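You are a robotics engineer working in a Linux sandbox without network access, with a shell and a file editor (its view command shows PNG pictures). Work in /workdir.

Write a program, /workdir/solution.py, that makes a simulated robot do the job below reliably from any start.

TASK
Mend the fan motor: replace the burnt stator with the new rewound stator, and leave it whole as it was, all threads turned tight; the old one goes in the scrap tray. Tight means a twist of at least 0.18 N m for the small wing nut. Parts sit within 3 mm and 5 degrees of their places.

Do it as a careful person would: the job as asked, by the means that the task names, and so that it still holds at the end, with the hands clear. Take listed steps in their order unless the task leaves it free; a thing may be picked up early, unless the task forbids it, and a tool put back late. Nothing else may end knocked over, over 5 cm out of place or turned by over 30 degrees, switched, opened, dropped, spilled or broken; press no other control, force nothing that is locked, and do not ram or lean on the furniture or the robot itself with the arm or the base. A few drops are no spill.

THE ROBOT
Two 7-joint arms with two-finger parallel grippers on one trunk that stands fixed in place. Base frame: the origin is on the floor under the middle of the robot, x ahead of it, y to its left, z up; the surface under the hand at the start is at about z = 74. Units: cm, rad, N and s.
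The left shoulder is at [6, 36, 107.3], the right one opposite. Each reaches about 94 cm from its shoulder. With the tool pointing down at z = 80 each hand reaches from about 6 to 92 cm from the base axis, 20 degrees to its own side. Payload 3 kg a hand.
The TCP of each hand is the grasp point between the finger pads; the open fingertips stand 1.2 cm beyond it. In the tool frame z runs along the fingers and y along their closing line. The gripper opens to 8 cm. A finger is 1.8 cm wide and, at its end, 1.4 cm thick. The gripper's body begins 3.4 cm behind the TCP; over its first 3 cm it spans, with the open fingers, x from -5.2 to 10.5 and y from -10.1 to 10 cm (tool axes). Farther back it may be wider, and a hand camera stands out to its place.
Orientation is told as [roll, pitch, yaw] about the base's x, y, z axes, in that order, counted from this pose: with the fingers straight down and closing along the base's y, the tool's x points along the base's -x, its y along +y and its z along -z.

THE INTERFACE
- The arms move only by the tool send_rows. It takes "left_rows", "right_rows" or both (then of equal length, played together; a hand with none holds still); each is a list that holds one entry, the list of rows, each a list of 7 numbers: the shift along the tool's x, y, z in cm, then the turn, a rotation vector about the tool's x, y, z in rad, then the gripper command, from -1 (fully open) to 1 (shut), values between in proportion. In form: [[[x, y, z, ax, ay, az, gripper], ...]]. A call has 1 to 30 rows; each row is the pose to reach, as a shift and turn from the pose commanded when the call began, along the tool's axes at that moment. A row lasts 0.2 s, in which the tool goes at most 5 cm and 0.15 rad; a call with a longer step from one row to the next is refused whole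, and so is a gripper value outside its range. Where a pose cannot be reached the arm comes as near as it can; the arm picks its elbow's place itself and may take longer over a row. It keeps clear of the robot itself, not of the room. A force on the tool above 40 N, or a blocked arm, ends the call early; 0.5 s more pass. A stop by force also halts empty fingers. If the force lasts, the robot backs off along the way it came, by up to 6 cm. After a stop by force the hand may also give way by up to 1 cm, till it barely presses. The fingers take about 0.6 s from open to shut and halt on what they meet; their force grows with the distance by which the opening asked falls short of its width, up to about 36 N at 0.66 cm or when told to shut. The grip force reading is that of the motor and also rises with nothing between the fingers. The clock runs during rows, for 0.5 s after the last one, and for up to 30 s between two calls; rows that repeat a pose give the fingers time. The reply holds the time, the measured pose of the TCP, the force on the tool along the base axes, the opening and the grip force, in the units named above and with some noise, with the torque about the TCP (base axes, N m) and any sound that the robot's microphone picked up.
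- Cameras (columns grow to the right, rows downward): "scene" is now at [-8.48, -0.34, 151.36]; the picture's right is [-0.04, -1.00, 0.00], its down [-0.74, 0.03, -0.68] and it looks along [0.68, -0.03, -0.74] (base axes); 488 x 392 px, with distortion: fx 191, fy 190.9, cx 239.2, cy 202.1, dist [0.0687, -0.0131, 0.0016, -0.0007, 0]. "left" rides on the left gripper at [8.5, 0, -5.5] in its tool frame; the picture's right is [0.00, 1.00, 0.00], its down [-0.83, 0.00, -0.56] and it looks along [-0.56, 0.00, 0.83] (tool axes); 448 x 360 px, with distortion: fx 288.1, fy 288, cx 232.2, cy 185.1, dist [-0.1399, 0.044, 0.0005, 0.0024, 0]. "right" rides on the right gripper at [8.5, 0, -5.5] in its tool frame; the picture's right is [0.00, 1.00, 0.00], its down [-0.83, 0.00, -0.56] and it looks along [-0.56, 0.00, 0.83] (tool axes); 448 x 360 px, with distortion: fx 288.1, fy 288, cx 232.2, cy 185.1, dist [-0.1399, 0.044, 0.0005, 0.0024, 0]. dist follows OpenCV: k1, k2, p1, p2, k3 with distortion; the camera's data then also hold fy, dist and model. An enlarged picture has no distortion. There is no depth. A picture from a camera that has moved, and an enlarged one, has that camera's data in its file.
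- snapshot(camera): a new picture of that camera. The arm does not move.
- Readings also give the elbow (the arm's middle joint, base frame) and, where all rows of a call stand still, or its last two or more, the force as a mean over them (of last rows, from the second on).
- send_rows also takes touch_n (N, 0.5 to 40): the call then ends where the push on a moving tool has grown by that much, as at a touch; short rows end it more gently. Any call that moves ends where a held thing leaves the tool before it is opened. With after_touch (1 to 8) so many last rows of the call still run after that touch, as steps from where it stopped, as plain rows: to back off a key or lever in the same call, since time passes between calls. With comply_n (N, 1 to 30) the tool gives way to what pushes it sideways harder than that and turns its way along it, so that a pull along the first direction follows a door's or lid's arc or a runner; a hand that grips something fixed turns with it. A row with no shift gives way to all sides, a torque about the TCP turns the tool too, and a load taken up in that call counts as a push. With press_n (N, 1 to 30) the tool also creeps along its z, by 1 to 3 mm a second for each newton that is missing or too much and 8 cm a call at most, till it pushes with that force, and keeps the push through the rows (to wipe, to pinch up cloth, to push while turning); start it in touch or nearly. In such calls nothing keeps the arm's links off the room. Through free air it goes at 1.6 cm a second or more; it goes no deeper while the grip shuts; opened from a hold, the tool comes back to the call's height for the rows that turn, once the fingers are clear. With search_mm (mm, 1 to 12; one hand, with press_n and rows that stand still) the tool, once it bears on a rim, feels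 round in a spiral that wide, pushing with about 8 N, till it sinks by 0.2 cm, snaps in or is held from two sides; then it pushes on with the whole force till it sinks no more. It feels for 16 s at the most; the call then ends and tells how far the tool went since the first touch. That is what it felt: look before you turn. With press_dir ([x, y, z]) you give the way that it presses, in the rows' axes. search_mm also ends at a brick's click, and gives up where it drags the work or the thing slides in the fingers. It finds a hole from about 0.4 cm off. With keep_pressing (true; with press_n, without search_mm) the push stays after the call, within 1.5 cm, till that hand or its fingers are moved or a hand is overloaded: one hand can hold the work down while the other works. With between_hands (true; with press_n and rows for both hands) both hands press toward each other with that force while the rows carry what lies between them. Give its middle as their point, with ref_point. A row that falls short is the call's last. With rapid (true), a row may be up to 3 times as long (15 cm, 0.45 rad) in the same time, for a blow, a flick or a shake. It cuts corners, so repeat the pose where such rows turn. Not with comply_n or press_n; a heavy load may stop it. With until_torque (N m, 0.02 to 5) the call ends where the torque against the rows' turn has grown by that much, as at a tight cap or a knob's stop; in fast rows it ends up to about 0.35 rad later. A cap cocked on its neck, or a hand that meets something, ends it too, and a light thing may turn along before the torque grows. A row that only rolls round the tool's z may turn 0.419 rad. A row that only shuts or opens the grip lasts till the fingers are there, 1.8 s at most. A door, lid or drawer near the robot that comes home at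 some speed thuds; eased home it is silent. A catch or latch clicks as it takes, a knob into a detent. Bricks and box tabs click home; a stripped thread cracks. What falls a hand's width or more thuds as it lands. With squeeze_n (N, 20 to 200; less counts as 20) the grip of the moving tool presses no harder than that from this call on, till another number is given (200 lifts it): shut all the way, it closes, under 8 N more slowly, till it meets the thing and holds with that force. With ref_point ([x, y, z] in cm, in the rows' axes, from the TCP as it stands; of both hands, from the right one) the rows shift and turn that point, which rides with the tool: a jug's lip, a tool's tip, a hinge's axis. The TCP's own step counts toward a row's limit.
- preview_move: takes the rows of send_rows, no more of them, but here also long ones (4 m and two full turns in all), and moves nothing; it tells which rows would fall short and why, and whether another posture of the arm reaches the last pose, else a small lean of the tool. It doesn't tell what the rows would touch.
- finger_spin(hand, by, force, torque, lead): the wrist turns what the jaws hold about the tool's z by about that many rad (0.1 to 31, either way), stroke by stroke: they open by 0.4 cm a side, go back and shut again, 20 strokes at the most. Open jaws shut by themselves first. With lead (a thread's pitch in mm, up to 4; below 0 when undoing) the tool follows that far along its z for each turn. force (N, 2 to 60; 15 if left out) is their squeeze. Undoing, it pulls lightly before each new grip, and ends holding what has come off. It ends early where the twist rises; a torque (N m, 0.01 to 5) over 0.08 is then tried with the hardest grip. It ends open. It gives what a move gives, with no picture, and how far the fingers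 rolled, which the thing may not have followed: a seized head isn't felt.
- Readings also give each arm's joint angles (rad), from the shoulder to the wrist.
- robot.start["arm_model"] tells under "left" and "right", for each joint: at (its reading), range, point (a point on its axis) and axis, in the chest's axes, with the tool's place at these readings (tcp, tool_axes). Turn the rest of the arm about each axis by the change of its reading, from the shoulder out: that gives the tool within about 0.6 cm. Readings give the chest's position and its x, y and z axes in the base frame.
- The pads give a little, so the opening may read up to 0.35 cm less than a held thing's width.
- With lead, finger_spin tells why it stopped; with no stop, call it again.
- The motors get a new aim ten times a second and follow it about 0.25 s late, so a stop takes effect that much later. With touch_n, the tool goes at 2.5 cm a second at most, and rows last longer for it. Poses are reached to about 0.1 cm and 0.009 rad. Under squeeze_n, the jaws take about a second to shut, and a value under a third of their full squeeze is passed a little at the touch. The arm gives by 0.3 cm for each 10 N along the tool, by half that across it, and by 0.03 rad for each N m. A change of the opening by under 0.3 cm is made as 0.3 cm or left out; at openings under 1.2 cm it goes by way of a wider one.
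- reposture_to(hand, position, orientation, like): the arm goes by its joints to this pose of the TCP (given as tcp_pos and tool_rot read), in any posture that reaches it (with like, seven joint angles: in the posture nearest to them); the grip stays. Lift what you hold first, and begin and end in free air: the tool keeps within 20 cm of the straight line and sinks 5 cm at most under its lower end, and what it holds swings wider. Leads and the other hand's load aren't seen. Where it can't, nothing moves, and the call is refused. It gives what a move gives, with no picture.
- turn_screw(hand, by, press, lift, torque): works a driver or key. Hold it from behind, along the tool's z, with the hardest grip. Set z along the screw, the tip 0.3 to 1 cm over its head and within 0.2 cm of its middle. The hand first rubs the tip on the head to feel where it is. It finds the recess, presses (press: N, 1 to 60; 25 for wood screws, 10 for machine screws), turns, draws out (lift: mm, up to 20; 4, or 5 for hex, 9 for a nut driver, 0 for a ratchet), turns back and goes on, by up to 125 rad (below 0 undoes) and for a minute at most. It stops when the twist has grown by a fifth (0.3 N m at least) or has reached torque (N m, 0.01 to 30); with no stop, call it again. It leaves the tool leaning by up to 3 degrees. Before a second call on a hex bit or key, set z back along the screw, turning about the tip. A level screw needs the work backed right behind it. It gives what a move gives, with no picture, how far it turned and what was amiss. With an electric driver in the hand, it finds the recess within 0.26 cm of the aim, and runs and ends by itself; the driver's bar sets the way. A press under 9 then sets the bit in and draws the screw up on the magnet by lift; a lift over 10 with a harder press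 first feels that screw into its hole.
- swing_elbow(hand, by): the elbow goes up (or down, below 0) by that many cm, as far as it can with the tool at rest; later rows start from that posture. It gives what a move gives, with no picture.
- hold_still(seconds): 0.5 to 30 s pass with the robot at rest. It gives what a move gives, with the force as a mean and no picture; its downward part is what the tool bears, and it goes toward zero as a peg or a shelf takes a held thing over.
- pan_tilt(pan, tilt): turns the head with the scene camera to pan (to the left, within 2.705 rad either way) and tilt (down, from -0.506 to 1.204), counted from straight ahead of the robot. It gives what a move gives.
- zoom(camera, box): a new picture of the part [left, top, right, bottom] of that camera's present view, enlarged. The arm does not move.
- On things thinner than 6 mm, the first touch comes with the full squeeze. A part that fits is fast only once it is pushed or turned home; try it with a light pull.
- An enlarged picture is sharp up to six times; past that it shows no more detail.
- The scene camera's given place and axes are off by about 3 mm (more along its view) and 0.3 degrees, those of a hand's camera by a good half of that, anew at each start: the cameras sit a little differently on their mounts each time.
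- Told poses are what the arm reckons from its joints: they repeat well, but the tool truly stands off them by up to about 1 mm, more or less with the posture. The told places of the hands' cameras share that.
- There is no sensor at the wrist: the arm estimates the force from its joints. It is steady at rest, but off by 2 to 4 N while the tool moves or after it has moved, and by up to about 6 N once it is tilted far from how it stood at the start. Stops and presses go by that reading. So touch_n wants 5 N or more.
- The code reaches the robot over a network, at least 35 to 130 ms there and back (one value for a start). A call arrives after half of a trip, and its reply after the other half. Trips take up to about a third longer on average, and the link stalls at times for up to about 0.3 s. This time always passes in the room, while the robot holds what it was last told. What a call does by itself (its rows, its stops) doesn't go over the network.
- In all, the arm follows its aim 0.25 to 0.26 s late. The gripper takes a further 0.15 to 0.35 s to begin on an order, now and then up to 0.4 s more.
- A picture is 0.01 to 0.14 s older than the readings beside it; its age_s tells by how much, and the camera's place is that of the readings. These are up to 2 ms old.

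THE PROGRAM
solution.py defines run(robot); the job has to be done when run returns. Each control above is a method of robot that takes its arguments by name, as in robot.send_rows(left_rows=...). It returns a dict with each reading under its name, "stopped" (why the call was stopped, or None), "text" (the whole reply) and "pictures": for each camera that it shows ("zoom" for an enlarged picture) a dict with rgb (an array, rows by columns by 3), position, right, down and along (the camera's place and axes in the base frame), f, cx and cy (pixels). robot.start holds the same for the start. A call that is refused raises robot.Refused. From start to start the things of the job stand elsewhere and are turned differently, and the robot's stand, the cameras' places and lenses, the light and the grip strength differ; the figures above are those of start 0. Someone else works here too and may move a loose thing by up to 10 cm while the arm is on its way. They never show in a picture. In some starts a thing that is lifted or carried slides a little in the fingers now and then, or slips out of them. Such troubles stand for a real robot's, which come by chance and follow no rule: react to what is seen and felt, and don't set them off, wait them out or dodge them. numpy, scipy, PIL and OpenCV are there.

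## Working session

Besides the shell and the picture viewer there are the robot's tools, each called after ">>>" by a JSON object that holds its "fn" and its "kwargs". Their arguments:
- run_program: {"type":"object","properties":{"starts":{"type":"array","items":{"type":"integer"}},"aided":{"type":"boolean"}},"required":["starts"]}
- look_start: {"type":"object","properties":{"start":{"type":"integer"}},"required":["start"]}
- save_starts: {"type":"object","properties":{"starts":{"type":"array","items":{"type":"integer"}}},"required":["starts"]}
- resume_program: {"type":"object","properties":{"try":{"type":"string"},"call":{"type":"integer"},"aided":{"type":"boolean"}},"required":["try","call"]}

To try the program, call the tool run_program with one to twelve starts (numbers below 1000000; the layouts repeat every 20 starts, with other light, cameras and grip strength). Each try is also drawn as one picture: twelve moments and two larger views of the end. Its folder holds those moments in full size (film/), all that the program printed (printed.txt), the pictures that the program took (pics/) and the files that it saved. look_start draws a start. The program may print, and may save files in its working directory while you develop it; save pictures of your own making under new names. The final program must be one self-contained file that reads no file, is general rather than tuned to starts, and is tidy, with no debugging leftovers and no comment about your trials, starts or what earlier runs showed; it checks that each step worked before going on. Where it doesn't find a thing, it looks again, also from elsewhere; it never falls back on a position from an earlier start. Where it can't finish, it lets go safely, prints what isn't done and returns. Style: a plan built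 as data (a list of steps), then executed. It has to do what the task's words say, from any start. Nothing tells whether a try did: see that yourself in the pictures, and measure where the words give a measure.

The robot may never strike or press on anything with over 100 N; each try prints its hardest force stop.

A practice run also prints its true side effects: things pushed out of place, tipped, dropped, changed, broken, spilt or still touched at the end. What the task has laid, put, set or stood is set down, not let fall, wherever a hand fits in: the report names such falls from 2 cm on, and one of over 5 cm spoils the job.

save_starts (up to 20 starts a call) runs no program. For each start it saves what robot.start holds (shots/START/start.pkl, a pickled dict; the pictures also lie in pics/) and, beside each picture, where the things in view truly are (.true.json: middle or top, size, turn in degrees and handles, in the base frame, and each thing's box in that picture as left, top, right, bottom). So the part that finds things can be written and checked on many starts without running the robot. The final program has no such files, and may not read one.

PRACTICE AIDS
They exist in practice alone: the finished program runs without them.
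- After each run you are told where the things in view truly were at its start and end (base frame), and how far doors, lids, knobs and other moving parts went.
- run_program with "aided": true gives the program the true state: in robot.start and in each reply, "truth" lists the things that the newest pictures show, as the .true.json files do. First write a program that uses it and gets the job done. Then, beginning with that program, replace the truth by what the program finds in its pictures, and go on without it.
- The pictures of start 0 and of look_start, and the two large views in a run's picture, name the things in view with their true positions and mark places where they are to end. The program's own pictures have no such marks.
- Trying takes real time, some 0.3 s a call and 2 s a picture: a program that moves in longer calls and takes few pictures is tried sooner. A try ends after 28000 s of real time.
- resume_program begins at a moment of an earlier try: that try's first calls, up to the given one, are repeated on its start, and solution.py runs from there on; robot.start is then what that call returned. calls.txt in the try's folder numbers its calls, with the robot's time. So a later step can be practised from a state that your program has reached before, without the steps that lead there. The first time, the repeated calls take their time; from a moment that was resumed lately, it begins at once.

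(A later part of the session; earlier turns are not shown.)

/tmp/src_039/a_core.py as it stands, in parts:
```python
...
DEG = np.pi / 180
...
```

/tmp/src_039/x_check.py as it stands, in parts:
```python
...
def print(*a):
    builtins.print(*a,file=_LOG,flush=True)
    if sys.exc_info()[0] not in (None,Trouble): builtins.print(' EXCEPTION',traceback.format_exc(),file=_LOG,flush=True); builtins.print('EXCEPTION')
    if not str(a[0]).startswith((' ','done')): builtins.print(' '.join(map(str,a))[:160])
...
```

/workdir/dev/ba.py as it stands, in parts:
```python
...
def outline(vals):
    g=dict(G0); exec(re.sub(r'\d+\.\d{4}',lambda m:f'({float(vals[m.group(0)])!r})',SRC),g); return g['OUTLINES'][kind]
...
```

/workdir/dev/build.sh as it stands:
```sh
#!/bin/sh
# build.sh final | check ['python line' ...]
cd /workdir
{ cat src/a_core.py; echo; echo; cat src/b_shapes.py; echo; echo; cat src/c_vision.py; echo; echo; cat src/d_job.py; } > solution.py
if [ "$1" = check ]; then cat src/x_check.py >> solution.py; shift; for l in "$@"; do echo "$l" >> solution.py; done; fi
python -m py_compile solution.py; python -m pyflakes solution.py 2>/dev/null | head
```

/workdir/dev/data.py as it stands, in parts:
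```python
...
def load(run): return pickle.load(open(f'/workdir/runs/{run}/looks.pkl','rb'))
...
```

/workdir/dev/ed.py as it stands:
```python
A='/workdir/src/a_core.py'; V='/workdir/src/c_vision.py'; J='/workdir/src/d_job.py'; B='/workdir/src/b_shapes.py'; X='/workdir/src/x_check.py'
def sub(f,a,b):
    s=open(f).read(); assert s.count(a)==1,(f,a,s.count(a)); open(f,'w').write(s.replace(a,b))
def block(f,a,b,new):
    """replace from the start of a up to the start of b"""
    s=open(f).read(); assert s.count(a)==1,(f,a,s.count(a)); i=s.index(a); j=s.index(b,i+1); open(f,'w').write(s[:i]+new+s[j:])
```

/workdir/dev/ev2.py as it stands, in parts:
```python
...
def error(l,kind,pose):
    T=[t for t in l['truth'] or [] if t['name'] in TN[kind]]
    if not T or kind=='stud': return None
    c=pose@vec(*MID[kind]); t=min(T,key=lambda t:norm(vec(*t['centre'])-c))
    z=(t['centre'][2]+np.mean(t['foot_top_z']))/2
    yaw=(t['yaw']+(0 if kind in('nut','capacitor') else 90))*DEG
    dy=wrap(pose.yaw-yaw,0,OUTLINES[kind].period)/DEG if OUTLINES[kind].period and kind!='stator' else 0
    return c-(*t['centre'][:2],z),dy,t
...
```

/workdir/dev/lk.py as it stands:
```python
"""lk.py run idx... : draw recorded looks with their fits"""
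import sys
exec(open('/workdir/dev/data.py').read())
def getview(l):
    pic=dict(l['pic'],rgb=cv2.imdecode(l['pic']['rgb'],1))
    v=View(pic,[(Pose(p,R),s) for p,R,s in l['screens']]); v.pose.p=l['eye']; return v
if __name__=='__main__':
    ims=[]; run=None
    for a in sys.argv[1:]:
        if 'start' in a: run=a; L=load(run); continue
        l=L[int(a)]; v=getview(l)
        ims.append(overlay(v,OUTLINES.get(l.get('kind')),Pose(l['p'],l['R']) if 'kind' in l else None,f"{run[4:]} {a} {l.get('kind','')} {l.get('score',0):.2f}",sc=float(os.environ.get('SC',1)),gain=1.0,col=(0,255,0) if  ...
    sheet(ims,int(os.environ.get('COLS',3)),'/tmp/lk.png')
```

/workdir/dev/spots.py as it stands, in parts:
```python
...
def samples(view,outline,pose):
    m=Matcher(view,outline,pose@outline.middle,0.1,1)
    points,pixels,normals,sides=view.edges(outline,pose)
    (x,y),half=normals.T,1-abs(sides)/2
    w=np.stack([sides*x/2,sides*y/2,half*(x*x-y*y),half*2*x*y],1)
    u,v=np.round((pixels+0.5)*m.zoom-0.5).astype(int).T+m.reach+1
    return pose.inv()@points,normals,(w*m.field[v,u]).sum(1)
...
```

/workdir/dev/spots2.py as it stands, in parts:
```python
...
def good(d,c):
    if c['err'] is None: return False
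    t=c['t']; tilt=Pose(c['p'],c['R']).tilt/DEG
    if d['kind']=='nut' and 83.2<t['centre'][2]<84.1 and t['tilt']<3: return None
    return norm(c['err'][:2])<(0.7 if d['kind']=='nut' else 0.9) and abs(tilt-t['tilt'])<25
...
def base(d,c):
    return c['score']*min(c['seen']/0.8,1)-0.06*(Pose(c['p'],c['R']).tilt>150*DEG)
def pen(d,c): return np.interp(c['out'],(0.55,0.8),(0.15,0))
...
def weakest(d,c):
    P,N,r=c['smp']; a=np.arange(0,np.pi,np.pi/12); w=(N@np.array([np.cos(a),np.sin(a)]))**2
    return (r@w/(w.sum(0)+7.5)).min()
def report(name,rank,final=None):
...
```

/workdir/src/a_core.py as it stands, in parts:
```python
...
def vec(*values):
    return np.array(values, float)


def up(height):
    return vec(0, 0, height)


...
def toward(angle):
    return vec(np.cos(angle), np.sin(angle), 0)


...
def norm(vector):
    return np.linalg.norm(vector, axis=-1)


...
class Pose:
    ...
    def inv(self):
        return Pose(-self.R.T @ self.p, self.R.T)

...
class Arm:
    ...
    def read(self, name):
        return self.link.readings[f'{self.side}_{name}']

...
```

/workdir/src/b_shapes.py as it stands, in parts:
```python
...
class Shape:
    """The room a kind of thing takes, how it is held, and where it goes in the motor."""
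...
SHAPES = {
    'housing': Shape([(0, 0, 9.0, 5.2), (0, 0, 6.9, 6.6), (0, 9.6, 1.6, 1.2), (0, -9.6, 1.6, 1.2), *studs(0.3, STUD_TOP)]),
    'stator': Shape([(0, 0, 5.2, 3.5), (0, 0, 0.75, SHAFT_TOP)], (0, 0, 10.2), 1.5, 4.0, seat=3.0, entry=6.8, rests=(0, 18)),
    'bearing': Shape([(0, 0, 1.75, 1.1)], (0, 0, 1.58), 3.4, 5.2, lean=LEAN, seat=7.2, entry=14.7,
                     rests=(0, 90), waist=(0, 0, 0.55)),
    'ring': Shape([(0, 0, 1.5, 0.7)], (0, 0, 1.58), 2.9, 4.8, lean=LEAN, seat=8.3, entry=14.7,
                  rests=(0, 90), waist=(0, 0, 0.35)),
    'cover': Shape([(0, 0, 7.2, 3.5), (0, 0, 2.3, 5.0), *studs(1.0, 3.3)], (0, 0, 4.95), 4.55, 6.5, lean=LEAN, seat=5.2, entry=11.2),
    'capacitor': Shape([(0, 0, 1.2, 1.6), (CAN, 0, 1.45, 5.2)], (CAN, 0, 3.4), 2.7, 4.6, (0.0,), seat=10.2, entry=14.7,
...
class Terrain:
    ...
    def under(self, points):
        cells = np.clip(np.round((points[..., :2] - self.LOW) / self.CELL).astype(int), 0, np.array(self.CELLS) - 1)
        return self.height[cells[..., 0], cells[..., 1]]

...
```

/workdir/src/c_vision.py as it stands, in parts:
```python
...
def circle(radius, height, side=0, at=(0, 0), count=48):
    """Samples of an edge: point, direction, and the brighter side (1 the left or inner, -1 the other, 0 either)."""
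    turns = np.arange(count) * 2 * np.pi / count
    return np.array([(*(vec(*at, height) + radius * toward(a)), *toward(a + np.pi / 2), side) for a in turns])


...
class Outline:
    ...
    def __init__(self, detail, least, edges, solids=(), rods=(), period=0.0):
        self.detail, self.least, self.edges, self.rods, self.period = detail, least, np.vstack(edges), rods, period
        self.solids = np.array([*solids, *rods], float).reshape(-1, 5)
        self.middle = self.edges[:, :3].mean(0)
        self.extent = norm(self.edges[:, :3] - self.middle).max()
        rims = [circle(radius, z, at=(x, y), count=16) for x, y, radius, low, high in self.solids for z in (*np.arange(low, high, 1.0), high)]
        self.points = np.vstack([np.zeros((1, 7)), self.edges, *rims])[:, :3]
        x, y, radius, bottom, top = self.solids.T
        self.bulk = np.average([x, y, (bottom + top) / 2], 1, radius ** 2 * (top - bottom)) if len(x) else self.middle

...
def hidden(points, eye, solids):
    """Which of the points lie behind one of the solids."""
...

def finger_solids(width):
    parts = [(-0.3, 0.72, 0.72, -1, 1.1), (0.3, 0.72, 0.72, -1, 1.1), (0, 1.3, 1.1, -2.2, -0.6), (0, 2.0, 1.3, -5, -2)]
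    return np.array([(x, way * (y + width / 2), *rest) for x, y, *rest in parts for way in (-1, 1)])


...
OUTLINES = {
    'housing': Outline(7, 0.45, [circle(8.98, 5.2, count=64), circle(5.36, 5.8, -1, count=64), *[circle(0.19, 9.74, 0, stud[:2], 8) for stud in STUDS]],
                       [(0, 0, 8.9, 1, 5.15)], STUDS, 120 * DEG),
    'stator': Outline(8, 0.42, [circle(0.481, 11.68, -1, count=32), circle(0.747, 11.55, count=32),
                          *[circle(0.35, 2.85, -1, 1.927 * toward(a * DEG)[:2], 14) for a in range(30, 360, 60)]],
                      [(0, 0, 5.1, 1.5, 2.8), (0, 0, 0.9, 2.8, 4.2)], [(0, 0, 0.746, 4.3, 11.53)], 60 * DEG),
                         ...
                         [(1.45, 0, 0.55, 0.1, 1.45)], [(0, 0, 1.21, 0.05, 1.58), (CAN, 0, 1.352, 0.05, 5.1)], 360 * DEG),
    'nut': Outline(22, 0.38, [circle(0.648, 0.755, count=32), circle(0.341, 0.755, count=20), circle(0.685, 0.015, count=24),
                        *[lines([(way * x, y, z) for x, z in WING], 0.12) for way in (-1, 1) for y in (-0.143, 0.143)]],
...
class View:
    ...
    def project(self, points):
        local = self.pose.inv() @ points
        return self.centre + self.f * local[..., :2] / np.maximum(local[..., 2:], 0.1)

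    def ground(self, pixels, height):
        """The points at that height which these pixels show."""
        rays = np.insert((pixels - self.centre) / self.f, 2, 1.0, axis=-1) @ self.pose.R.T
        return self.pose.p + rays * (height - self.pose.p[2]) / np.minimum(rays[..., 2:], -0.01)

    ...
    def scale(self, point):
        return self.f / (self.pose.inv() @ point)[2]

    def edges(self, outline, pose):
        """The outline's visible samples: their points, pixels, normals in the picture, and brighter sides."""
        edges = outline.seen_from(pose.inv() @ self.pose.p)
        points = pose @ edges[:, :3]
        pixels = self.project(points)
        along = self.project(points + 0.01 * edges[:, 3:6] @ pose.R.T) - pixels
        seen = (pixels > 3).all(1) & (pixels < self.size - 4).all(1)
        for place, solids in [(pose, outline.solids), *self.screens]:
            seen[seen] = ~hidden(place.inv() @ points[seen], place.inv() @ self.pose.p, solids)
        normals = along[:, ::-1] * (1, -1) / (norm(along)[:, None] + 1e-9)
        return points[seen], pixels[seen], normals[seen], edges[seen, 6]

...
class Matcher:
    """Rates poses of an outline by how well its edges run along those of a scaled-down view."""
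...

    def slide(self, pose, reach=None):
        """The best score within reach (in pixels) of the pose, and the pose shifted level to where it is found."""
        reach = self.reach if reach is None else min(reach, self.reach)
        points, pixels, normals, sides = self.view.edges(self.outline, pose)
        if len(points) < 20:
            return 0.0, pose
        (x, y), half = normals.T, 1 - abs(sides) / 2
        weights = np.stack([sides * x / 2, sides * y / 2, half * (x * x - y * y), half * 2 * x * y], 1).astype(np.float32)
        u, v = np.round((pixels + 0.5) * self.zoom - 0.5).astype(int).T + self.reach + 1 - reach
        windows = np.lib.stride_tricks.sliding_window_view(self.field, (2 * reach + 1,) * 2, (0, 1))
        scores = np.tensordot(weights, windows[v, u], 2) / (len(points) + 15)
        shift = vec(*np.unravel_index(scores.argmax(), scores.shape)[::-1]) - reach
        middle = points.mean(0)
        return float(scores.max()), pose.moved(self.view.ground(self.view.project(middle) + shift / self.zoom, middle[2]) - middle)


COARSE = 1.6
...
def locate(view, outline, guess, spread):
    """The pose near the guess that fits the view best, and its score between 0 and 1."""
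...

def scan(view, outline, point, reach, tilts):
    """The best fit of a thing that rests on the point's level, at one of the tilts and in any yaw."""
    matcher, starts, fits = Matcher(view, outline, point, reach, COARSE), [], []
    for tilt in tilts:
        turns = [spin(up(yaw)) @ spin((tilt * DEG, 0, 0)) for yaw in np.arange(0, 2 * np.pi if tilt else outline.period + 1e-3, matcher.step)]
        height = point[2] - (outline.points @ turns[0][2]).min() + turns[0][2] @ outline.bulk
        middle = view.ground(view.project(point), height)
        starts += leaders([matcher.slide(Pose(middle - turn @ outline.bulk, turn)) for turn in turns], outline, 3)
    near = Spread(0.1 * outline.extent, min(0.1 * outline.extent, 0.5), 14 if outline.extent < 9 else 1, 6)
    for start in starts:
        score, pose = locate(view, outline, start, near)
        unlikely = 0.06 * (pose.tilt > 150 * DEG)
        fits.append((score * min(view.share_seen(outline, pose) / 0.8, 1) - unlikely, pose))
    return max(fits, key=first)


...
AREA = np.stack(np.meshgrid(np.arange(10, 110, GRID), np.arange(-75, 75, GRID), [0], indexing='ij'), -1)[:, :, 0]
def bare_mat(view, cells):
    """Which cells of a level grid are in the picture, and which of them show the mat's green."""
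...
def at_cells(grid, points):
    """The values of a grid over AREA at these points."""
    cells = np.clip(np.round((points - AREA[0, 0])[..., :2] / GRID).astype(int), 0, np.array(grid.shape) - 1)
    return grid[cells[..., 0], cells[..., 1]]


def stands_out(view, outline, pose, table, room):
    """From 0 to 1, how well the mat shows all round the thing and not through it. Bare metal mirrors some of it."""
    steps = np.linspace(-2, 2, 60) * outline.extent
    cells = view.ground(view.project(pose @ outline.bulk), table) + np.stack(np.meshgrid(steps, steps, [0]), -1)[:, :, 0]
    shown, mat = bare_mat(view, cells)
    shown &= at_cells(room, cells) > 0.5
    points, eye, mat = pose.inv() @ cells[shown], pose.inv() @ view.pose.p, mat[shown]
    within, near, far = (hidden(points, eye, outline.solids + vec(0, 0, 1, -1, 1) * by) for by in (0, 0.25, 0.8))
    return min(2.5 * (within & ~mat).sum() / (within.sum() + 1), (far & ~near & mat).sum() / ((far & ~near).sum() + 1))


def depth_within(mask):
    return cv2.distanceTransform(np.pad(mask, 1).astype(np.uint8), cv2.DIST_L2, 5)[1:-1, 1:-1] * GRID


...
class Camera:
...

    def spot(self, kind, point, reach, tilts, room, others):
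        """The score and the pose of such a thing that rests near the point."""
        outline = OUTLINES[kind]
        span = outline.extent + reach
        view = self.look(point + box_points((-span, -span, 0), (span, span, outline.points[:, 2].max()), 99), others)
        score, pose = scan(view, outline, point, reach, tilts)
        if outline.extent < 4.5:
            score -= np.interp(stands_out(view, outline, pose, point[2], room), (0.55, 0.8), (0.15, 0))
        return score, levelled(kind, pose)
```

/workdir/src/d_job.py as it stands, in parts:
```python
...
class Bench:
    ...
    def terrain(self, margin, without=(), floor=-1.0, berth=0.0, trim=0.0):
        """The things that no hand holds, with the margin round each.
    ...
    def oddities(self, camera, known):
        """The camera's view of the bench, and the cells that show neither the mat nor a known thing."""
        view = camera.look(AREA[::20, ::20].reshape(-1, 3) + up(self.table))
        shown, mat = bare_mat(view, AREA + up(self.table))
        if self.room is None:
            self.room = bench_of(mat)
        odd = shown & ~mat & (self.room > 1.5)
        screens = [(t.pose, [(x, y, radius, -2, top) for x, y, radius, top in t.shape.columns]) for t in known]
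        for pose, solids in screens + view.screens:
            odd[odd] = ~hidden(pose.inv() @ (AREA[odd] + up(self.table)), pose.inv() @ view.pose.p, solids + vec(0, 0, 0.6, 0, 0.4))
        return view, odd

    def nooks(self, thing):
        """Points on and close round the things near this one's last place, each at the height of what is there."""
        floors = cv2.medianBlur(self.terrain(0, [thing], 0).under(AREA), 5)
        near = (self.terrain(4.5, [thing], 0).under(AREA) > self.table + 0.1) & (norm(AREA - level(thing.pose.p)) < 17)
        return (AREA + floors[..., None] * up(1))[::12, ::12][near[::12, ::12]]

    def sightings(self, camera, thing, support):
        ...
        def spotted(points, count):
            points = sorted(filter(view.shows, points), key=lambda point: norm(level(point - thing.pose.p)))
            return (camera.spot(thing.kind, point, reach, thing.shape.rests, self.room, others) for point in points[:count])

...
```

```bash
cd /workdir && cat > /tmp/s8.py <<'EOF'
exec(open('/workdir/dev/spots2.py').read().split("\nif __name__")[0])
vis=lambda c:min(c['seen']/0.8,1); un=lambda c:0.06*(Pose(c['p'],c['R']).tilt>150*DEG)
g=lambda d,c:weakest(d,c)*vis(c)-un(c)
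for d in sorted(D,key=lambda d:(d['kind'],d['run'],d['k'])):
    if not d['C']: continue
    c=max(d['C'],key=lambda c:g(d,c)); G=good(d,c); P=Pose(c['p'],c['R'])
    if G is None or d['kind']=='capacitor' and not G: continue
    if (G and (c['out']<0.75 or g(d,c)<0.45)) or (not G and g(d,c)>0.3) or d['kind'] in('ring','bearing'):
        print('TRUE ' if G else 'false',d['run'],d['k'],d['kind'][:3],d['cam'][0],f"weak {g(d,c):.2f} base {base(d,c):.2f} out {c['out']:.2f} floor {d['point'][2]-d['table']:.1f} rel {c['p']-d['motor']} tilt {P.tilt/DEG:.0f} sc {d['scale']:.0f}")
EOF
python /tmp/s8.py
```

```text
TRUE  036_start60 146 bea r weak 0.84 base 0.86 out 0.91 floor 0.0 rel [ -6.9  -21.68   0.04] tilt 14 sc 41
false 036_start62 137 bea r weak 0.08 base 0.48 out 0.57 floor 0.0 rel [ -1.01 -23.4    1.85] tilt 97 sc 40
TRUE  036_start62 138 bea r weak 0.91 base 0.91 out 1.00 floor 0.0 rel [ -3.78 -12.19  -0.02] tilt 1 sc 39
TRUE  038_start52 135 bea l weak 0.91 base 0.91 out 1.00 floor 0.0 rel [18.5  31.28 -0.03] tilt 10 sc 40
TRUE  035_start45 74 cap l weak 0.34 base 0.35 out 0.99 floor 0.0 rel [-20.25  13.86   1.51] tilt 95 sc 19
TRUE  039_start60 234 cap r weak 0.78 base 0.77 out 0.75 floor 0.0 rel [ -1.04 -15.28   1.36] tilt 93 sc 17
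TRUE  039_start64 174 cap l weak 0.63 base 0.64 out 0.66 floor 0.0 rel [ -0.61 -10.37   1.7 ] tilt 94 sc 22
TRUE  039_start64 178 cap l weak 0.61 base 0.65 out 0.66 floor 0.0 rel [ -0.58 -10.37   1.71] tilt 94 sc 21
TRUE  039_start64 181 cap l weak 0.62 base 0.64 out 0.66 floor 0.0 rel [ -0.6  -10.33   1.75] tilt 94 sc 21
TRUE  039_start65 95 cap r weak 0.80 base 0.81 out 0.00 floor 8.7 rel [5.83 0.89 8.64] tilt 4 sc 17
TRUE  039_start67 103 cap l weak 0.71 base 0.76 out 0.12 floor 10.2 rel [1.48 7.11 9.46] tilt 2 sc 18
TRUE  039_start67 104 cap l weak 0.74 base 0.78 out 0.11 floor 8.7 rel [1.48 7.14 8.87] tilt 1 sc 18
TRUE  039_start67 146 cap l weak 0.80 base 0.82 out 0.37 floor 8.7 rel [2.84 7.86 8.68] tilt 1 sc 18
false 036_start60 60 nut l weak 0.67 base 0.70 out 1.00 floor 0.0 rel [-7.18 13.61 -0.  ] tilt 8 sc 39
false 036_start60 63 nut l weak 0.65 base 0.68 out 1.00 floor 0.0 rel [-6.92 13.56  0.  ] tilt 3 sc 39
false 036_start60 66 nut l weak 0.65 base 0.66 out 1.00 floor 0.0 rel [-6.92 13.62  0.01] tilt 2 sc 39
false 036_start60 69 nut l weak 0.64 base 0.67 out 1.00 floor 0.0 rel [-6.89 13.55  0.01] tilt 2 sc 39
false 036_start60 72 nut l weak 0.66 base 0.68 out 1.00 floor 0.0 rel [-6.96 13.58  0.  ] tilt 3 sc 39
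false 036_start60 75 nut l weak 0.66 base 0.69 out 1.00 floor 0.0 rel [-6.97 13.57  0.01] tilt 2 sc 39
false 036_start60 78 nut l weak 0.64 base 0.67 out 1.00 floor 0.0 rel [-6.94 13.55  0.01] tilt 2 sc 39
false 036_start60 81 nut l weak 0.66 base 0.68 out 1.00 floor 0.0 rel [-6.94 13.56  0.01] tilt 2 sc 39
false 036_start60 84 nut l weak 0.66 base 0.68 out 1.00 floor 0.0 rel [-6.93 13.56  0.  ] tilt 2 sc 39
false 036_start60 87 nut l weak 0.64 base 0.67 out 1.00 floor 0.0 rel [-6.88 13.59  0.01] tilt 2 sc 39
false 036_start60 90 nut l weak 0.63 base 0.66 out 1.00 floor 0.0 rel [-6.94 13.56  0.01] tilt 2 sc 39
false 036_start63 56 nut r weak 0.59 base 0.64 out 1.00 floor 0.0 rel [13.55 -8.    0.01] tilt 9 sc 39
false 036_start63 59 nut r weak 0.62 base 0.66 out 1.00 floor 0.0 rel [13.57 -8.28  0.01] tilt 4 sc 39
false 036_start63 62 nut r weak 0.61 base 0.65 out 1.00 floor 0.0 rel [13.56 -8.27  0.01] tilt 3 sc 39
false 036_start63 65 nut r weak 0.59 base 0.64 out 1.00 floor 0.0 rel [13.59 -8.28  0.01] tilt 4 sc 39
false 036_start63 68 nut r weak 0.63 base 0.65 out 1.00 floor 0.0 rel [13.58 -8.2   0.01] tilt 4 sc 39
false 036_start63 71 nut r weak 0.61 base 0.65 out 1.00 floor 0.0 rel [13.58 -8.29  0.01] tilt 3 sc 39
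false 036_start63 74 nut r weak 0.62 base 0.66 out 1.00 floor 0.0 rel [13.6  -8.29  0.  ] tilt 4 sc 39
false 036_start63 77 nut r weak 0.62 base 0.66 out 1.00 floor 0.0 rel [13.61 -8.27  0.01] tilt 4 sc 39
false 036_start63 80 nut r weak 0.62 base 0.66 out 1.00 floor 0.0 rel [13.59 -8.26  0.01] tilt 4 sc 39
false 036_start63 83 nut r weak 0.60 base 0.63 out 1.00 floor 0.0 rel [13.58 -8.23  0.01] tilt 4 sc 39
false 036_start63 86 nut r weak 0.61 base 0.64 out 1.00 floor 0.0 rel [13.57 -8.22  0.01] tilt 4 sc 39
false 036_start63 89 nut r weak 0.61 base 0.65 out 1.00 floor 0.0 rel [13.57 -8.24  0.01] tilt 3 sc 39
false 036_start63 92 nut r weak 0.58 base 0.64 out 1.00 floor 0.0 rel [13.6  -8.31  0.01] tilt 4 sc 39
false 036_start63 95 nut r weak 0.59 base 0.63 out 1.00 floor 0.0 rel [13.57 -8.27  0.  ] tilt 3 sc 39
false 036_start63 98 nut r weak 0.60 base 0.64 out 1.00 floor 0.0 rel [13.59 -8.26  0.01] tilt 3 sc 39
false 036_start63 101 nut r weak 0.62 base 0.65 out 1.00 floor 0.0 rel [13.58 -8.27  0.  ] tilt 4 sc 39
false 036_start63 104 nut r weak 0.63 base 0.65 out 1.00 floor 0.0 rel [13.57 -8.27  0.01] tilt 4 sc 39
false 036_start63 107 nut r weak 0.61 base 0.64 out 1.00 floor 0.0 rel [13.58 -8.27  0.  ] tilt 3 sc 39
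false 036_start63 110 nut r weak 0.62 base 0.64 out 1.00 floor 0.0 rel [13.58 -8.26  0.01] tilt 4 sc 39
false 036_start63 113 nut r weak 0.63 base 0.66 out 1.00 floor 0.0 rel [13.57 -8.33  0.01] tilt 4 sc 39
false 036_start63 116 nut r weak 0.60 base 0.64 out 1.00 floor 0.0 rel [13.56 -8.23  0.01] tilt 3 sc 39
false 036_start63 119 nut r weak 0.63 base 0.66 out 1.00 floor 0.0 rel [13.6  -8.26  0.01] tilt 4 sc 39
false 036_start63 122 nut r weak 0.62 base 0.66 out 1.00 floor 0.0 rel [13.59 -8.25  0.01] tilt 4 sc 39
false 036_start63 125 nut r weak 0.61 base 0.63 out 1.00 floor 0.0 rel [13.6  -8.28  0.01] tilt 4 sc 39
false 036_start63 128 nut r weak 0.63 base 0.64 out 1.00 floor 0.0 rel [13.58 -8.25  0.01] tilt 3 sc 39
TRUE  038_start55 180 nut r weak 0.41 base 0.55 out 1.00 floor 0.0 rel [ 10.68 -16.49   0.  ] tilt 3 sc 39
TRUE  038_start55 216 nut r weak 0.44 base 0.52 out 1.00 floor 0.0 rel [ 10.79 -16.52  -0.02] tilt 4 sc 39
TRUE  038_start81 203 nut r weak 0.49 base 0.60 out 0.62 floor 0.0 rel [ -6.79 -10.26   0.02] tilt 2 sc 34
TRUE  038_start81 204 nut r weak 0.51 base 0.62 out 0.63 floor 0.0 rel [ -6.81 -10.3    0.05] tilt 2 sc 36
TRUE  038_start81 212 nut r weak 0.53 base 0.64 out 0.62 floor -0.0 rel [ -6.81 -10.3    0.04] tilt 3 sc 32
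false 039_start60 60 nut r weak 0.35 base 0.41 out 0.00 floor 15.6 rel [ 0.5  -3.24 16.19] tilt 89 sc 39
TRUE  039_start60 66 nut r weak 0.34 base 0.44 out 0.00 floor 8.7 rel [ 2.78 -5.95  9.46] tilt 104 sc 39
TRUE  039_start60 101 nut s weak 0.55 base 0.60 out 0.38 floor 8.7 rel [ 2.92 -5.28  9.41] tilt 94 sc 16
false 039_start60 106 nut s weak 0.49 base 0.56 out 0.41 floor 8.7 rel [ 3.17 -5.31  9.32] tilt 103 sc 16
TRUE  039_start60 284 nut r weak 0.54 base 0.54 out 0.00 floor 8.7 rel [-4.68 -2.52  8.69] tilt 11 sc 39
false 039_start60 289 nut r weak 0.37 base 0.51 out 0.00 floor 8.7 rel [ 1.01 -2.85  9.37] tilt 91 sc 39
false 039_start60 313 nut s weak 0.42 base 0.44 out 0.00 floor 15.5 rel [-9.78 -1.23 15.49] tilt 12 sc 18
TRUE  039_start60 315 nut s weak 0.44 base 0.47 out 0.00 floor 8.7 rel [-4.48 -1.72  8.71] tilt 15 sc 17
TRUE  039_start60 355 nut r weak 0.47 base 0.61 out 0.19 floor 8.7 rel [-6.23 -2.31  8.68] tilt 1 sc 38
TRUE  039_start60 395 nut s weak 0.41 base 0.52 out 0.00 floor 8.7 rel [-6.05 -1.64  8.65] tilt 1 sc 17
TRUE  039_start61 58 nut l weak 0.50 base 0.57 out 0.09 floor 8.7 rel [5.46 0.21 8.69] tilt 5 sc 38
TRUE  039_start61 134 nut l weak 0.52 base 0.55 out 0.09 floor 8.7 rel [5.31 0.52 8.72] tilt 1 sc 37
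TRUE  039_start61 189 nut l weak 0.48 base 0.50 out 0.05 floor 8.7 rel [5.4  0.2  8.68] tilt 1 sc 39
TRUE  039_start61 190 nut l weak 0.44 base 0.47 out 0.07 floor 8.7 rel [5.4  0.21 8.68] tilt 1 sc 39
TRUE  039_start62 56 nut l weak 0.52 base 0.56 out 0.63 floor 0.0 rel [2.7  9.75 0.02] tilt 5 sc 38
TRUE  039_start62 74 nut l weak 0.50 base 0.52 out 0.64 floor 0.0 rel [2.7  9.76 0.01] tilt 5 sc 37
false 039_start62 91 nut l weak 0.33 base 0.34 out 0.53 floor 6.3 rel [ 7.32 15.89  7.19] tilt 109 sc 33
TRUE  039_start62 159 nut l weak 0.51 base 0.54 out 0.00 floor 8.7 rel [-0.07  6.42  8.71] tilt 9 sc 39
false 039_start62 174 nut l weak 0.33 base 0.37 out 0.73 floor 6.3 rel [ 8.88 14.38  7.18] tilt 101 sc 36
TRUE  039_start62 199 nut s weak 0.48 base 0.62 out 0.41 floor 8.7 rel [0.36 6.07 8.67] tilt 2 sc 14
false 039_start63 103 nut s weak 0.32 base 0.42 out 0.62 floor -0.0 rel [  0.22 -10.85   0.75] tilt 100 sc 12
false 039_start63 217 nut r weak 0.44 base 0.45 out 0.52 floor 3.0 rel [ 12.13 -24.31   3.62] tilt 89 sc 39
false 039_start63 219 nut r weak 0.31 base 0.36 out 0.04 floor 3.0 rel [ 11.88 -38.13   3.83] tilt 112 sc 38
false 039_start63 224 nut r weak 0.31 base 0.37 out 0.00 floor -0.0 rel [ 11.48 -24.4    1.02] tilt 125 sc 39
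false 039_start63 227 nut r weak 0.41 base 0.45 out 0.45 floor -0.0 rel [ 12.92 -23.62   0.9 ] tilt 111 sc 39
false 039_start63 233 nut r weak 0.43 base 0.45 out 0.53 floor -0.0 rel [ 12.77 -23.65   0.71] tilt 92 sc 39
false 039_start63 235 nut r weak 0.46 base 0.48 out 0.52 floor -0.0 rel [ 12.78 -40.57   0.82] tilt 103 sc 36
false 039_start63 287 nut r weak 0.44 base 0.44 out 0.52 floor 3.0 rel [ 12.23 -24.33   3.67] tilt 93 sc 39
false 039_start63 290 nut r weak 0.42 base 0.43 out 0.51 floor 3.0 rel [ 11.99 -40.     3.99] tilt 105 sc 38
false 039_start63 294 nut r weak 0.34 base 0.43 out 0.03 floor -0.0 rel [ 11.53 -24.41   1.  ] tilt 124 sc 39
false 039_start63 295 nut r weak 0.45 base 0.46 out 0.48 floor -0.0 rel [ 12.74 -23.78   0.98] tilt 121 sc 39
false 039_start63 304 nut r weak 0.44 base 0.46 out 0.55 floor -0.0 rel [ 13.1  -23.77   0.76] tilt 107 sc 39
false 039_start63 306 nut r weak 0.45 base 0.48 out 0.54 floor -0.0 rel [ 13.38 -40.31   0.84] tilt 108 sc 36
false 039_start63 351 nut r weak 0.39 base 0.43 out 0.53 floor 3.0 rel [ 12.06 -24.29   3.68] tilt 93 sc 39
false 039_start63 359 nut r weak 0.32 base 0.38 out 0.00 floor -0.0 rel [ 11.47 -24.31   0.92] tilt 118 sc 39
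false 039_start63 362 nut r weak 0.31 base 0.36 out 0.22 floor -0.0 rel [ 11.59 -40.46   0.78] tilt 108 sc 36
false 039_start63 363 nut r weak 0.40 base 0.42 out 0.48 floor -0.0 rel [ 13.2  -23.71   0.86] tilt 113 sc 38
false 039_start63 365 nut r weak 0.44 base 0.47 out 0.50 floor -0.0 rel [ 13.08 -23.59   0.82] tilt 110 sc 38
false 039_start63 366 nut r weak 0.43 base 0.48 out 0.54 floor -0.0 rel [ 13.13 -40.42   0.75] tilt 97 sc 35
TRUE  039_start64 63 nut l weak 0.44 base 0.54 out 1.00 floor 0.0 rel [-8.44 29.09  0.03] tilt 0 sc 32
TRUE  039_start66 65 nut l weak 0.58 base 0.59 out 0.64 floor 0.0 rel [14.91 11.65  0.01] tilt 2 sc 37
TRUE  039_start66 89 nut l weak 0.56 base 0.57 out 0.64 floor -0.0 rel [14.91 11.66  0.  ] tilt 1 sc 37
false 039_start67 68 nut r weak 0.66 base 0.69 out 1.00 floor 0.0 rel [-19.88  -7.94  -0.  ] tilt 8 sc 38
TRUE  039_start67 73 nut l weak 0.44 base 0.47 out 1.00 floor 0.0 rel [-19.69  -8.     1.77] tilt 179 sc 33
TRUE  039_start67 87 nut r weak 0.38 base 0.54 out 1.00 floor 0.0 rel [-11.12 -23.55   1.  ] tilt 123 sc 32
TRUE  039_start67 118 nut r weak 0.34 base 0.38 out 1.00 floor 0.0 rel [-11.44 -18.24   0.01] tilt 8 sc 37
TRUE  035_start41 161 rin l weak 0.85 base 0.86 out 1.00 floor 0.0 rel [-20.59   9.    -0.02] tilt 1 sc 42
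TRUE  035_start42 140 rin l weak 0.86 base 0.86 out 1.00 floor 0.0 rel [-15.77  45.05   0.01] tilt 1 sc 42
TRUE  036_start60 111 rin r weak 0.82 base 0.84 out 0.75 floor 0.0 rel [ -4.62 -28.88  -0.03] tilt 4 sc 41
TRUE  038_start53 177 rin r weak 0.85 base 0.86 out 1.00 floor 0.0 rel [ -5.98 -28.9   -0.04] tilt 2 sc 33
```

```bash
cd /workdir && export OMP_NUM_THREADS=1 OPENBLAS_NUM_THREADS=1; cat > /tmp/e4.py <<'EOF'
exec(open('/workdir/dev/ed.py').read())
block(V,"def stands_out(","def depth_within",'''def stands_out(view, outline, pose, table, room):
    """From 0 to 1, how well the mat shows round the thing, where nothing known hides it, and not through it."""
    middle = view.ground(view.project(pose @ outline.bulk), table)
    steps = np.linspace(-2, 2, 60) * outline.extent * view.scale(pose.p) / view.scale(middle)
    cells = middle + np.stack(np.meshgrid(steps, steps, [0]), -1)[:, :, 0]
    shown, mat = bare_mat(view, cells)
    shown &= at_cells(room, cells) > 0.5
    shown[shown] = ~screened(cells[shown], view.pose.p, view.screens, 0.5)
    mat = mat[shown]
    within, near, far = (screened(cells[shown], view.pose.p, [(pose, outline.solids)], by) for by in (0, 0.25, 0.8))
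    return min(2.5 * np.r_[~mat[within], [1] * 5].mean(), np.r_[mat[far & ~near], [1] * 20].mean())


''')
sub(V,'''def finger_solids(width):''','''def screened(points, eye, screens, margin=0.0):
    """Which of the points lie behind one of the screens (a pose and its solids), grown by the margin."""
    behind = np.zeros(len(points), bool)
    for pose, solids in screens:
        behind[~behind] = hidden(pose.inv() @ points[~behind], pose.inv() @ eye, solids + vec(0, 0, 1, -1, 1) * margin)
    return behind


def finger_solids(width):''')
sub(V,'''        for place, solids in [(pose, outline.solids), *self.screens]:
            seen[seen] = ~hidden(place.inv() @ points[seen], place.inv() @ self.pose.p, solids)
''','''        seen[seen] = ~screened(points[seen], self.pose.p, [(pose, outline.solids), *self.screens])
''')
sub(J,'''        for pose, solids in screens + view.screens:
            odd[odd] = ~hidden(pose.inv() @ (AREA[odd] + up(self.table)), pose.inv() @ view.pose.p, solids + vec(0, 0, 0.6, 0, 0.4))
''','''        odd[odd] = ~screened(AREA[odd] + up(self.table), view.pose.p, screens + view.screens, 0.55)
''')
EOF
python /tmp/e4.py; cat > /tmp/s9.py <<'EOF'
exec(open('/workdir/dev/spots2.py').read().split("\nif __name__")[0])
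exec(open('/workdir/dev/lk.py').read().split("\nif __name__")[0])
LL={}
for d in sorted(D,key=lambda d:d['run']):
    if d['run'] not in LL: LL={d['run']:load(d['run'])}; S=pickle.load(open(f"/workdir/runs/{d['run']}/states.pkl",'rb')); S=S[max(S)]
    v=getview(LL[d['run']][d['k']])
    top=sorted(d['C'],key=lambda c:-base(d,c))[:2]+sorted(d['C'],key=lambda c:-weakest(d,c)*min(c['seen']/0.8,1))[:2]
    for c in d['C']: c['out']=0
    for c in top: c['out']=stands_out(v,OUTLINES[d['kind']],Pose(c['p'],c['R']),d['table'],S['room'])
pickle.dump(D,open('/tmp/spots0.pkl','wb')); pickle.dump([],open('/tmp/spots1.pkl','wb'))
EOF
time python /tmp/s9.py; cat > /tmp/s10.py <<'EOF'
exec(open('/workdir/dev/spots2.py').read().split("\nif __name__")[0])
D=[d for d in D if not (d['run'] in('036_start60','036_start63') and d['kind']=='nut')]
vis=lambda c:min(c['seen']/0.8,1); un=lambda c:0.06*(Pose(c['p'],c['R']).tilt>150*DEG)
for a in (0,0.33,0.5,1):
    g=lambda d,c:(a*c['score']+(1-a)*weakest(d,c))*vis(c)-un(c)
    report(f'mix {a}',g,lambda d,c:g(d,c)-pen(d,c))
g=lambda d,c:(0.33*c['score']+0.67*weakest(d,c))*vis(c)-un(c)
for d in sorted(D,key=lambda d:(d['kind'],d['run'],d['k'])):
    if not d['C']: continue
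    c=max(d['C'],key=lambda c:g(d,c)); G=good(d,c); P=Pose(c['p'],c['R']); s=g(d,c)-pen(d,c); least=OUTLINES[d['kind']].least
    if G is not None and ((G and s<least+0.07) or (not G and s>least-0.03)):
        print('TRUE ' if G else 'false',d['run'],d['k'],d['kind'][:3],d['cam'][0],f"s {s:.2f} base {base(d,c):.2f} out {c['out']:.2f} floor {d['point'][2]-d['table']:.1f} rel {c['p']-d['motor']} tilt {P.tilt/DEG:.0f} sc {d['scale']:.0f} {c['err']}")
EOF
python /tmp/s10.py
```

```text
mix 0         nut good 95 [0.43 0.45 0.49 0.54] wrong 4 [0.35 0.61 0.66] false 104 [0.12 0.29 0.33 0.42]
mix 0         cap good 161 [0.53 0.54 0.56 0.6 ] wrong 11 [0.54 0.79 0.81] false 17 [0.2  0.35 0.37 0.38]
mix 0.33      nut good 95 [0.45 0.47 0.52 0.56] wrong 4 [0.37 0.62 0.67] false 104 [0.14 0.31 0.35 0.43]
mix 0.33      cap good 161 [0.56 0.57 0.59 0.62] wrong 11 [0.55 0.8  0.81] false 17 [0.22 0.37 0.39 0.4 ]
mix 0.5       nut good 95 [0.46 0.48 0.53 0.57] wrong 4 [0.37 0.63 0.68] false 106 [0.17 0.32 0.37 0.44]
mix 0.5       cap good 161 [0.57 0.58 0.6  0.63] wrong 11 [0.56 0.8  0.82] false 17 [0.23 0.38 0.4  0.41]
mix 1         nut good 95 [0.48 0.52 0.56 0.61] wrong 4 [0.36 0.65 0.69] false 112 [0.39 0.45 0.53 0.55]
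mix 1         cap good 161 [0.61 0.62 0.64 0.68] wrong 11 [0.58 0.8  0.83] false 17 [0.37 0.42 0.44 0.45]
TRUE  035_start45 74 cap l s 0.34 base 0.35 out 1.00 floor 0.0 rel [-20.25  13.86   1.51] tilt 95 sc 19 [-0.08 -0.07 -0.04]
false 039_start60 190 cap s s 0.59 base 0.64 out 1.00 floor 0.0 rel [ -0.46 -14.73   1.22] tilt 92 sc 14 [ 0.69  0.58 -0.14]
false 039_start60 227 cap s s 0.61 base 0.65 out 1.00 floor -0.0 rel [ -0.46 -14.73   1.26] tilt 92 sc 14 [ 0.69  0.59 -0.11]
false 039_start60 238 cap r s 0.80 base 0.80 out 0.88 floor 0.0 rel [-7.63 18.38 -0.13] tilt 1 sc 19 [ 1.47 -0.05 -0.1 ]
false 039_start60 244 cap l s 0.81 base 0.83 out 0.95 floor 0.0 rel [-5.14 21.42  0.06] tilt 1 sc 14 [0.06 1.74 0.03]
false 039_start66 203 cap s s 0.45 base 0.47 out 0.93 floor -0.0 rel [-4.04 36.75  1.48] tilt 93 sc 12 [3.06 0.55 0.01]
false 039_start67 102 cap l s 0.55 base 0.58 out 1.00 floor 15.5 rel [ 1.    4.01 14.92] tilt 10 sc 17 [-0.74 -2.79  6.94]
false 039_start67 145 cap l s 0.57 base 0.61 out 0.78 floor 8.7 rel [-0.99  3.26  8.6 ] tilt 1 sc 18 [-1.76 -2.12  0.4 ]
false 039_start60 60 nut r s 0.37 base 0.41 out 1.00 floor 15.6 rel [ 0.5  -3.24 16.19] tilt 89 sc 39 [-1.88  2.95  7.18]
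TRUE  039_start60 66 nut r s 0.37 base 0.44 out 1.00 floor 8.7 rel [ 2.78 -5.95  9.46] tilt 104 sc 39 [ 0.01 -0.08  0.2 ]
false 039_start60 106 nut s s 0.52 base 0.56 out 1.00 floor 8.7 rel [ 3.17 -5.31  9.32] tilt 103 sc 16 [0.43 0.6  0.08]
false 039_start60 289 nut r s 0.41 base 0.51 out 1.00 floor 8.7 rel [ 1.01 -2.85  9.37] tilt 91 sc 39 [5.33 0.54 0.12]
false 039_start60 313 nut s s 0.43 base 0.44 out 1.00 floor 15.5 rel [-9.78 -1.23 15.49] tilt 12 sc 18 [-5.08  1.14  7.14]
TRUE  039_start60 315 nut s s 0.45 base 0.47 out 1.00 floor 8.7 rel [-4.48 -1.72  8.71] tilt 15 sc 17 [0.11 0.6  0.34]
TRUE  039_start60 395 nut s s 0.45 base 0.53 out 1.00 floor 8.7 rel [-6.08 -1.63  8.69] tilt 1 sc 17 [0.14 0.6  0.35]
false 039_start63 103 nut s s 0.35 base 0.42 out 0.97 floor -0.0 rel [  0.22 -10.85   0.75] tilt 100 sc 12 [-0.28 -3.34 -8.58]
false 039_start67 68 nut r s 0.67 base 0.69 out 1.00 floor 0.0 rel [-19.88  -7.94  -0.  ] tilt 8 sc 38 [-0.1   0.13  0.04]
TRUE  039_start67 87 nut r s 0.43 base 0.54 out 1.00 floor 0.0 rel [-11.12 -23.55   1.  ] tilt 123 sc 32 [-0.07  0.02 -0.02]
TRUE  039_start67 118 nut r s 0.39 base 0.56 out 1.00 floor 0.0 rel [-11.37 -18.33  -0.  ] tilt 3 sc 37 [-0.06  0.07  0.05]
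real	0m55.185s
user	0m53.786s
sys	0m0.821s
```

```bash
cd /workdir && cat > /tmp/e5.py <<'EOF'
exec(open('/workdir/dev/ed.py').read())
block(V,"    def slide(self, pose, reach=None):","        shift = vec(*np.unravel_index",'''    def samples(self, pose):
        """The outline's visible samples: their points, normals in the picture, cells of the field, and weights on it."""
        points, pixels, normals, sides = self.view.edges(self.outline, pose)
        (x, y), half = normals.T, 1 - abs(sides) / 2
        weights = np.stack([sides * x / 2, sides * y / 2, half * (x * x - y * y), half * 2 * x * y], 1).astype(np.float32)
        return points, normals, np.round((pixels + 0.5) * self.zoom - 0.5).astype(int).T + self.reach + 1, weights

    def weakest(self, pose):
        """The score of the edges that run the way which fits worst. A chance line in the picture earns little of it."""
        _, normals, (u, v), weights = self.samples(pose)
        shares = (normals @ toward(np.pi / 12 * np.arange(12))[:2]) ** 2
        return ((weights * self.field[v, u]).sum(1) @ shares / (shares.sum(0) + 7.5)).min()

    def slide(self, pose, reach=None):
        """The best score within reach (in pixels) of the pose, and the pose shifted level to where it is found."""
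        reach = self.reach if reach is None else min(reach, self.reach)
        points, _, (u, v), weights = self.samples(pose)
        if len(points) < 20:
            return 0.0, pose
        windows = np.lib.stride_tricks.sliding_window_view(self.field, (2 * reach + 1,) * 2, (0, 1))
        scores = np.tensordot(weights, windows[v - reach, u - reach], 2) / (len(points) + 15)
''')
sub(A,"    return vec(np.cos(angle), np.sin(angle), 0)","    return vec(np.cos(angle), np.sin(angle), 0 * angle)")
sub(V,'''        score, pose = locate(view, outline, start, near)
''','''        score, pose = locate(view, outline, start, near)
        if outline.small:
            score = (score + fine.weakest(pose)) / 2
''')
sub(V,"    matcher, starts, fits = Matcher(view, outline, point, reach, COARSE), [], []","    matcher, fine, starts, fits = Matcher(view, outline, point, reach, COARSE), Matcher(view, outline, point, 0), [], []")
sub(V,"        self.extent = norm(self.edges[:, :3] - self.middle).max()\n","        self.extent = norm(self.edges[:, :3] - self.middle).max()\n        self.small = self.extent < 4.5\n")
sub(V,"    def spot(self, kind, point, reach, tilts, room, others):","    def spot(self, kind, point, reach, table, room, others):")
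sub(V,"scan(view, outline, point, reach, tilts)\n        if outline.extent < 4.5:","scan(view, outline, point, reach, SHAPES[kind].rests)\n        if outline.small:")
sub(V,"stands_out(view, outline, pose, point[2], room)","stands_out(view, outline, pose, table, room)")
sub(J,"reach, thing.shape.rests, self.room, others)","reach, self.table, self.room, others)")
sub(V,"[circle(0.648, 0.755, count=32), circle(0.341, 0.755, count=20), circle(0.685, 0.015, count=24),","[circle(0.648, 0.755, count=32), circle(0.685, 0.015, count=24), *[circle(0.341, z, count=20) for z in (0.015, 0.755)],")
sub(B,"Shape([(0, 0, 7.2, 3.5)","Shape([(0, 0, 7.2, 3.2)")
sub(J,"floors = cv2.medianBlur(self.terrain(0, [thing], 0).under(AREA), 5)","floors = cv2.morphologyEx(self.terrain(0, [thing], 0).under(AREA), cv2.MORPH_OPEN, np.ones((9, 9)))")
EOF
python /tmp/e5.py; export OMP_NUM_THREADS=1 OPENBLAS_NUM_THREADS=1; cat > /tmp/s11.py <<'EOF'
exec(open('/workdir/dev/ev2.py').read().split("\nif __name__")[0])
print({k:(round(o.extent,2),o.small) for k,o in OUTLINES.items()})
for run,ks in (('039_start67',(68,73,87,118)),('039_start63',(217,235,103)),('039_start66',(137,65)),('038_start55',(180,216)),('038_start52',(135,))):
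    L=load(run); S=pickle.load(open(f"/workdir/runs/{run}/states.pkl",'rb')); S=S[max(S)]
    for k in ks:
        l=L[k]; v=getview(l); O=OUTLINES[l['kind']]; t0=time.time(); s,p=scan(v,O,*l['args'][:2],SHAPES[l['kind']].rests); e=error(l,l['kind'],p)
        print(run,k,l['kind'],f"{s:.2f} out {stands_out(v,O,p,S['table'],S['room']):.2f} tilt {p.tilt/DEG:.0f} {time.time()-t0:.1f}s",e[0],e[2]['tilt'])
EOF
python /tmp/s11.py; python dev/ev2.py '038_start5[23]' nut | tail -5
```

```text
{'housing': (np.float64(9.03), np.False_), 'stator': (np.float64(5.06), np.False_), 'shaft': (np.float64(0.75), np.True_), 'bearing': (np.float64(1.75), np.True_), 'ring': (np.float64(1.49), np.True_), 'cover': (np.float64(8.9), np.False_), 'capacitor': (np.float64(4.33), np.True_), 'nut': (np.float64(1.81), np.True_), 'stud': (np.float64(0.76), np.True_), 'tray': (np.float64(11.02), np.False_), 'leaflet': (np.float64(25.5), np.False_), 'fingers': (np.float64(5.04), np.False_)}
039_start67 68 nut 0.68 out 1.00 tilt 8 2.2s [-0.09  0.13  0.04] 180
039_start67 73 nut 0.51 out 1.00 tilt 180 2.4s [-0.02  0.08  0.  ] 180
039_start67 87 nut 0.51 out 1.00 tilt 124 2.3s [-0.2  -0.07  0.08] 118
039_start67 118 nut 0.46 out 1.00 tilt 3 2.2s [-0.05  0.07  0.05] 0
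039_start63 217 nut 0.48 out 0.53 tilt 110 2.3s [ 11.21 -18.28  -5.63] 0
039_start63 235 nut 0.51 out 0.55 tilt 108 2.4s [ 12.18 -33.18  -8.61] 0
039_start63 103 nut 0.37 out 0.97 tilt 99 1.7s [-0.29 -3.34 -8.62] 0
039_start66 137 capacitor 0.69 out 1.00 tilt 91 5.2s [ 0.05 -0.01 -0.09] 92
039_start66 65 nut 0.59 out 0.65 tilt 2 2.5s [ 0.03  0.01 -0.05] 0
038_start55 180 nut 0.52 out 1.00 tilt 2 2.1s [-0.12 -0.08  0.04] 0
038_start55 216 nut 0.49 out 1.00 tilt 5 2.3s [-0.09 -0.02  0.08] 0
038_start52 135 bearing 0.91 out 1.00 tilt 10 0.5s [-0.03  0.04 -0.03] 0
nut 96 score min/5%/med [0.47 0.52 0.63] xy,z,yaw 50% [0.06 0.03 0.39] 95% [0.15 0.07 1.08] time 0.19 max 0.3
```

```bash
cd /workdir && dev/build.sh check 'LIMIT=4000'
```

```text
(no output)
```

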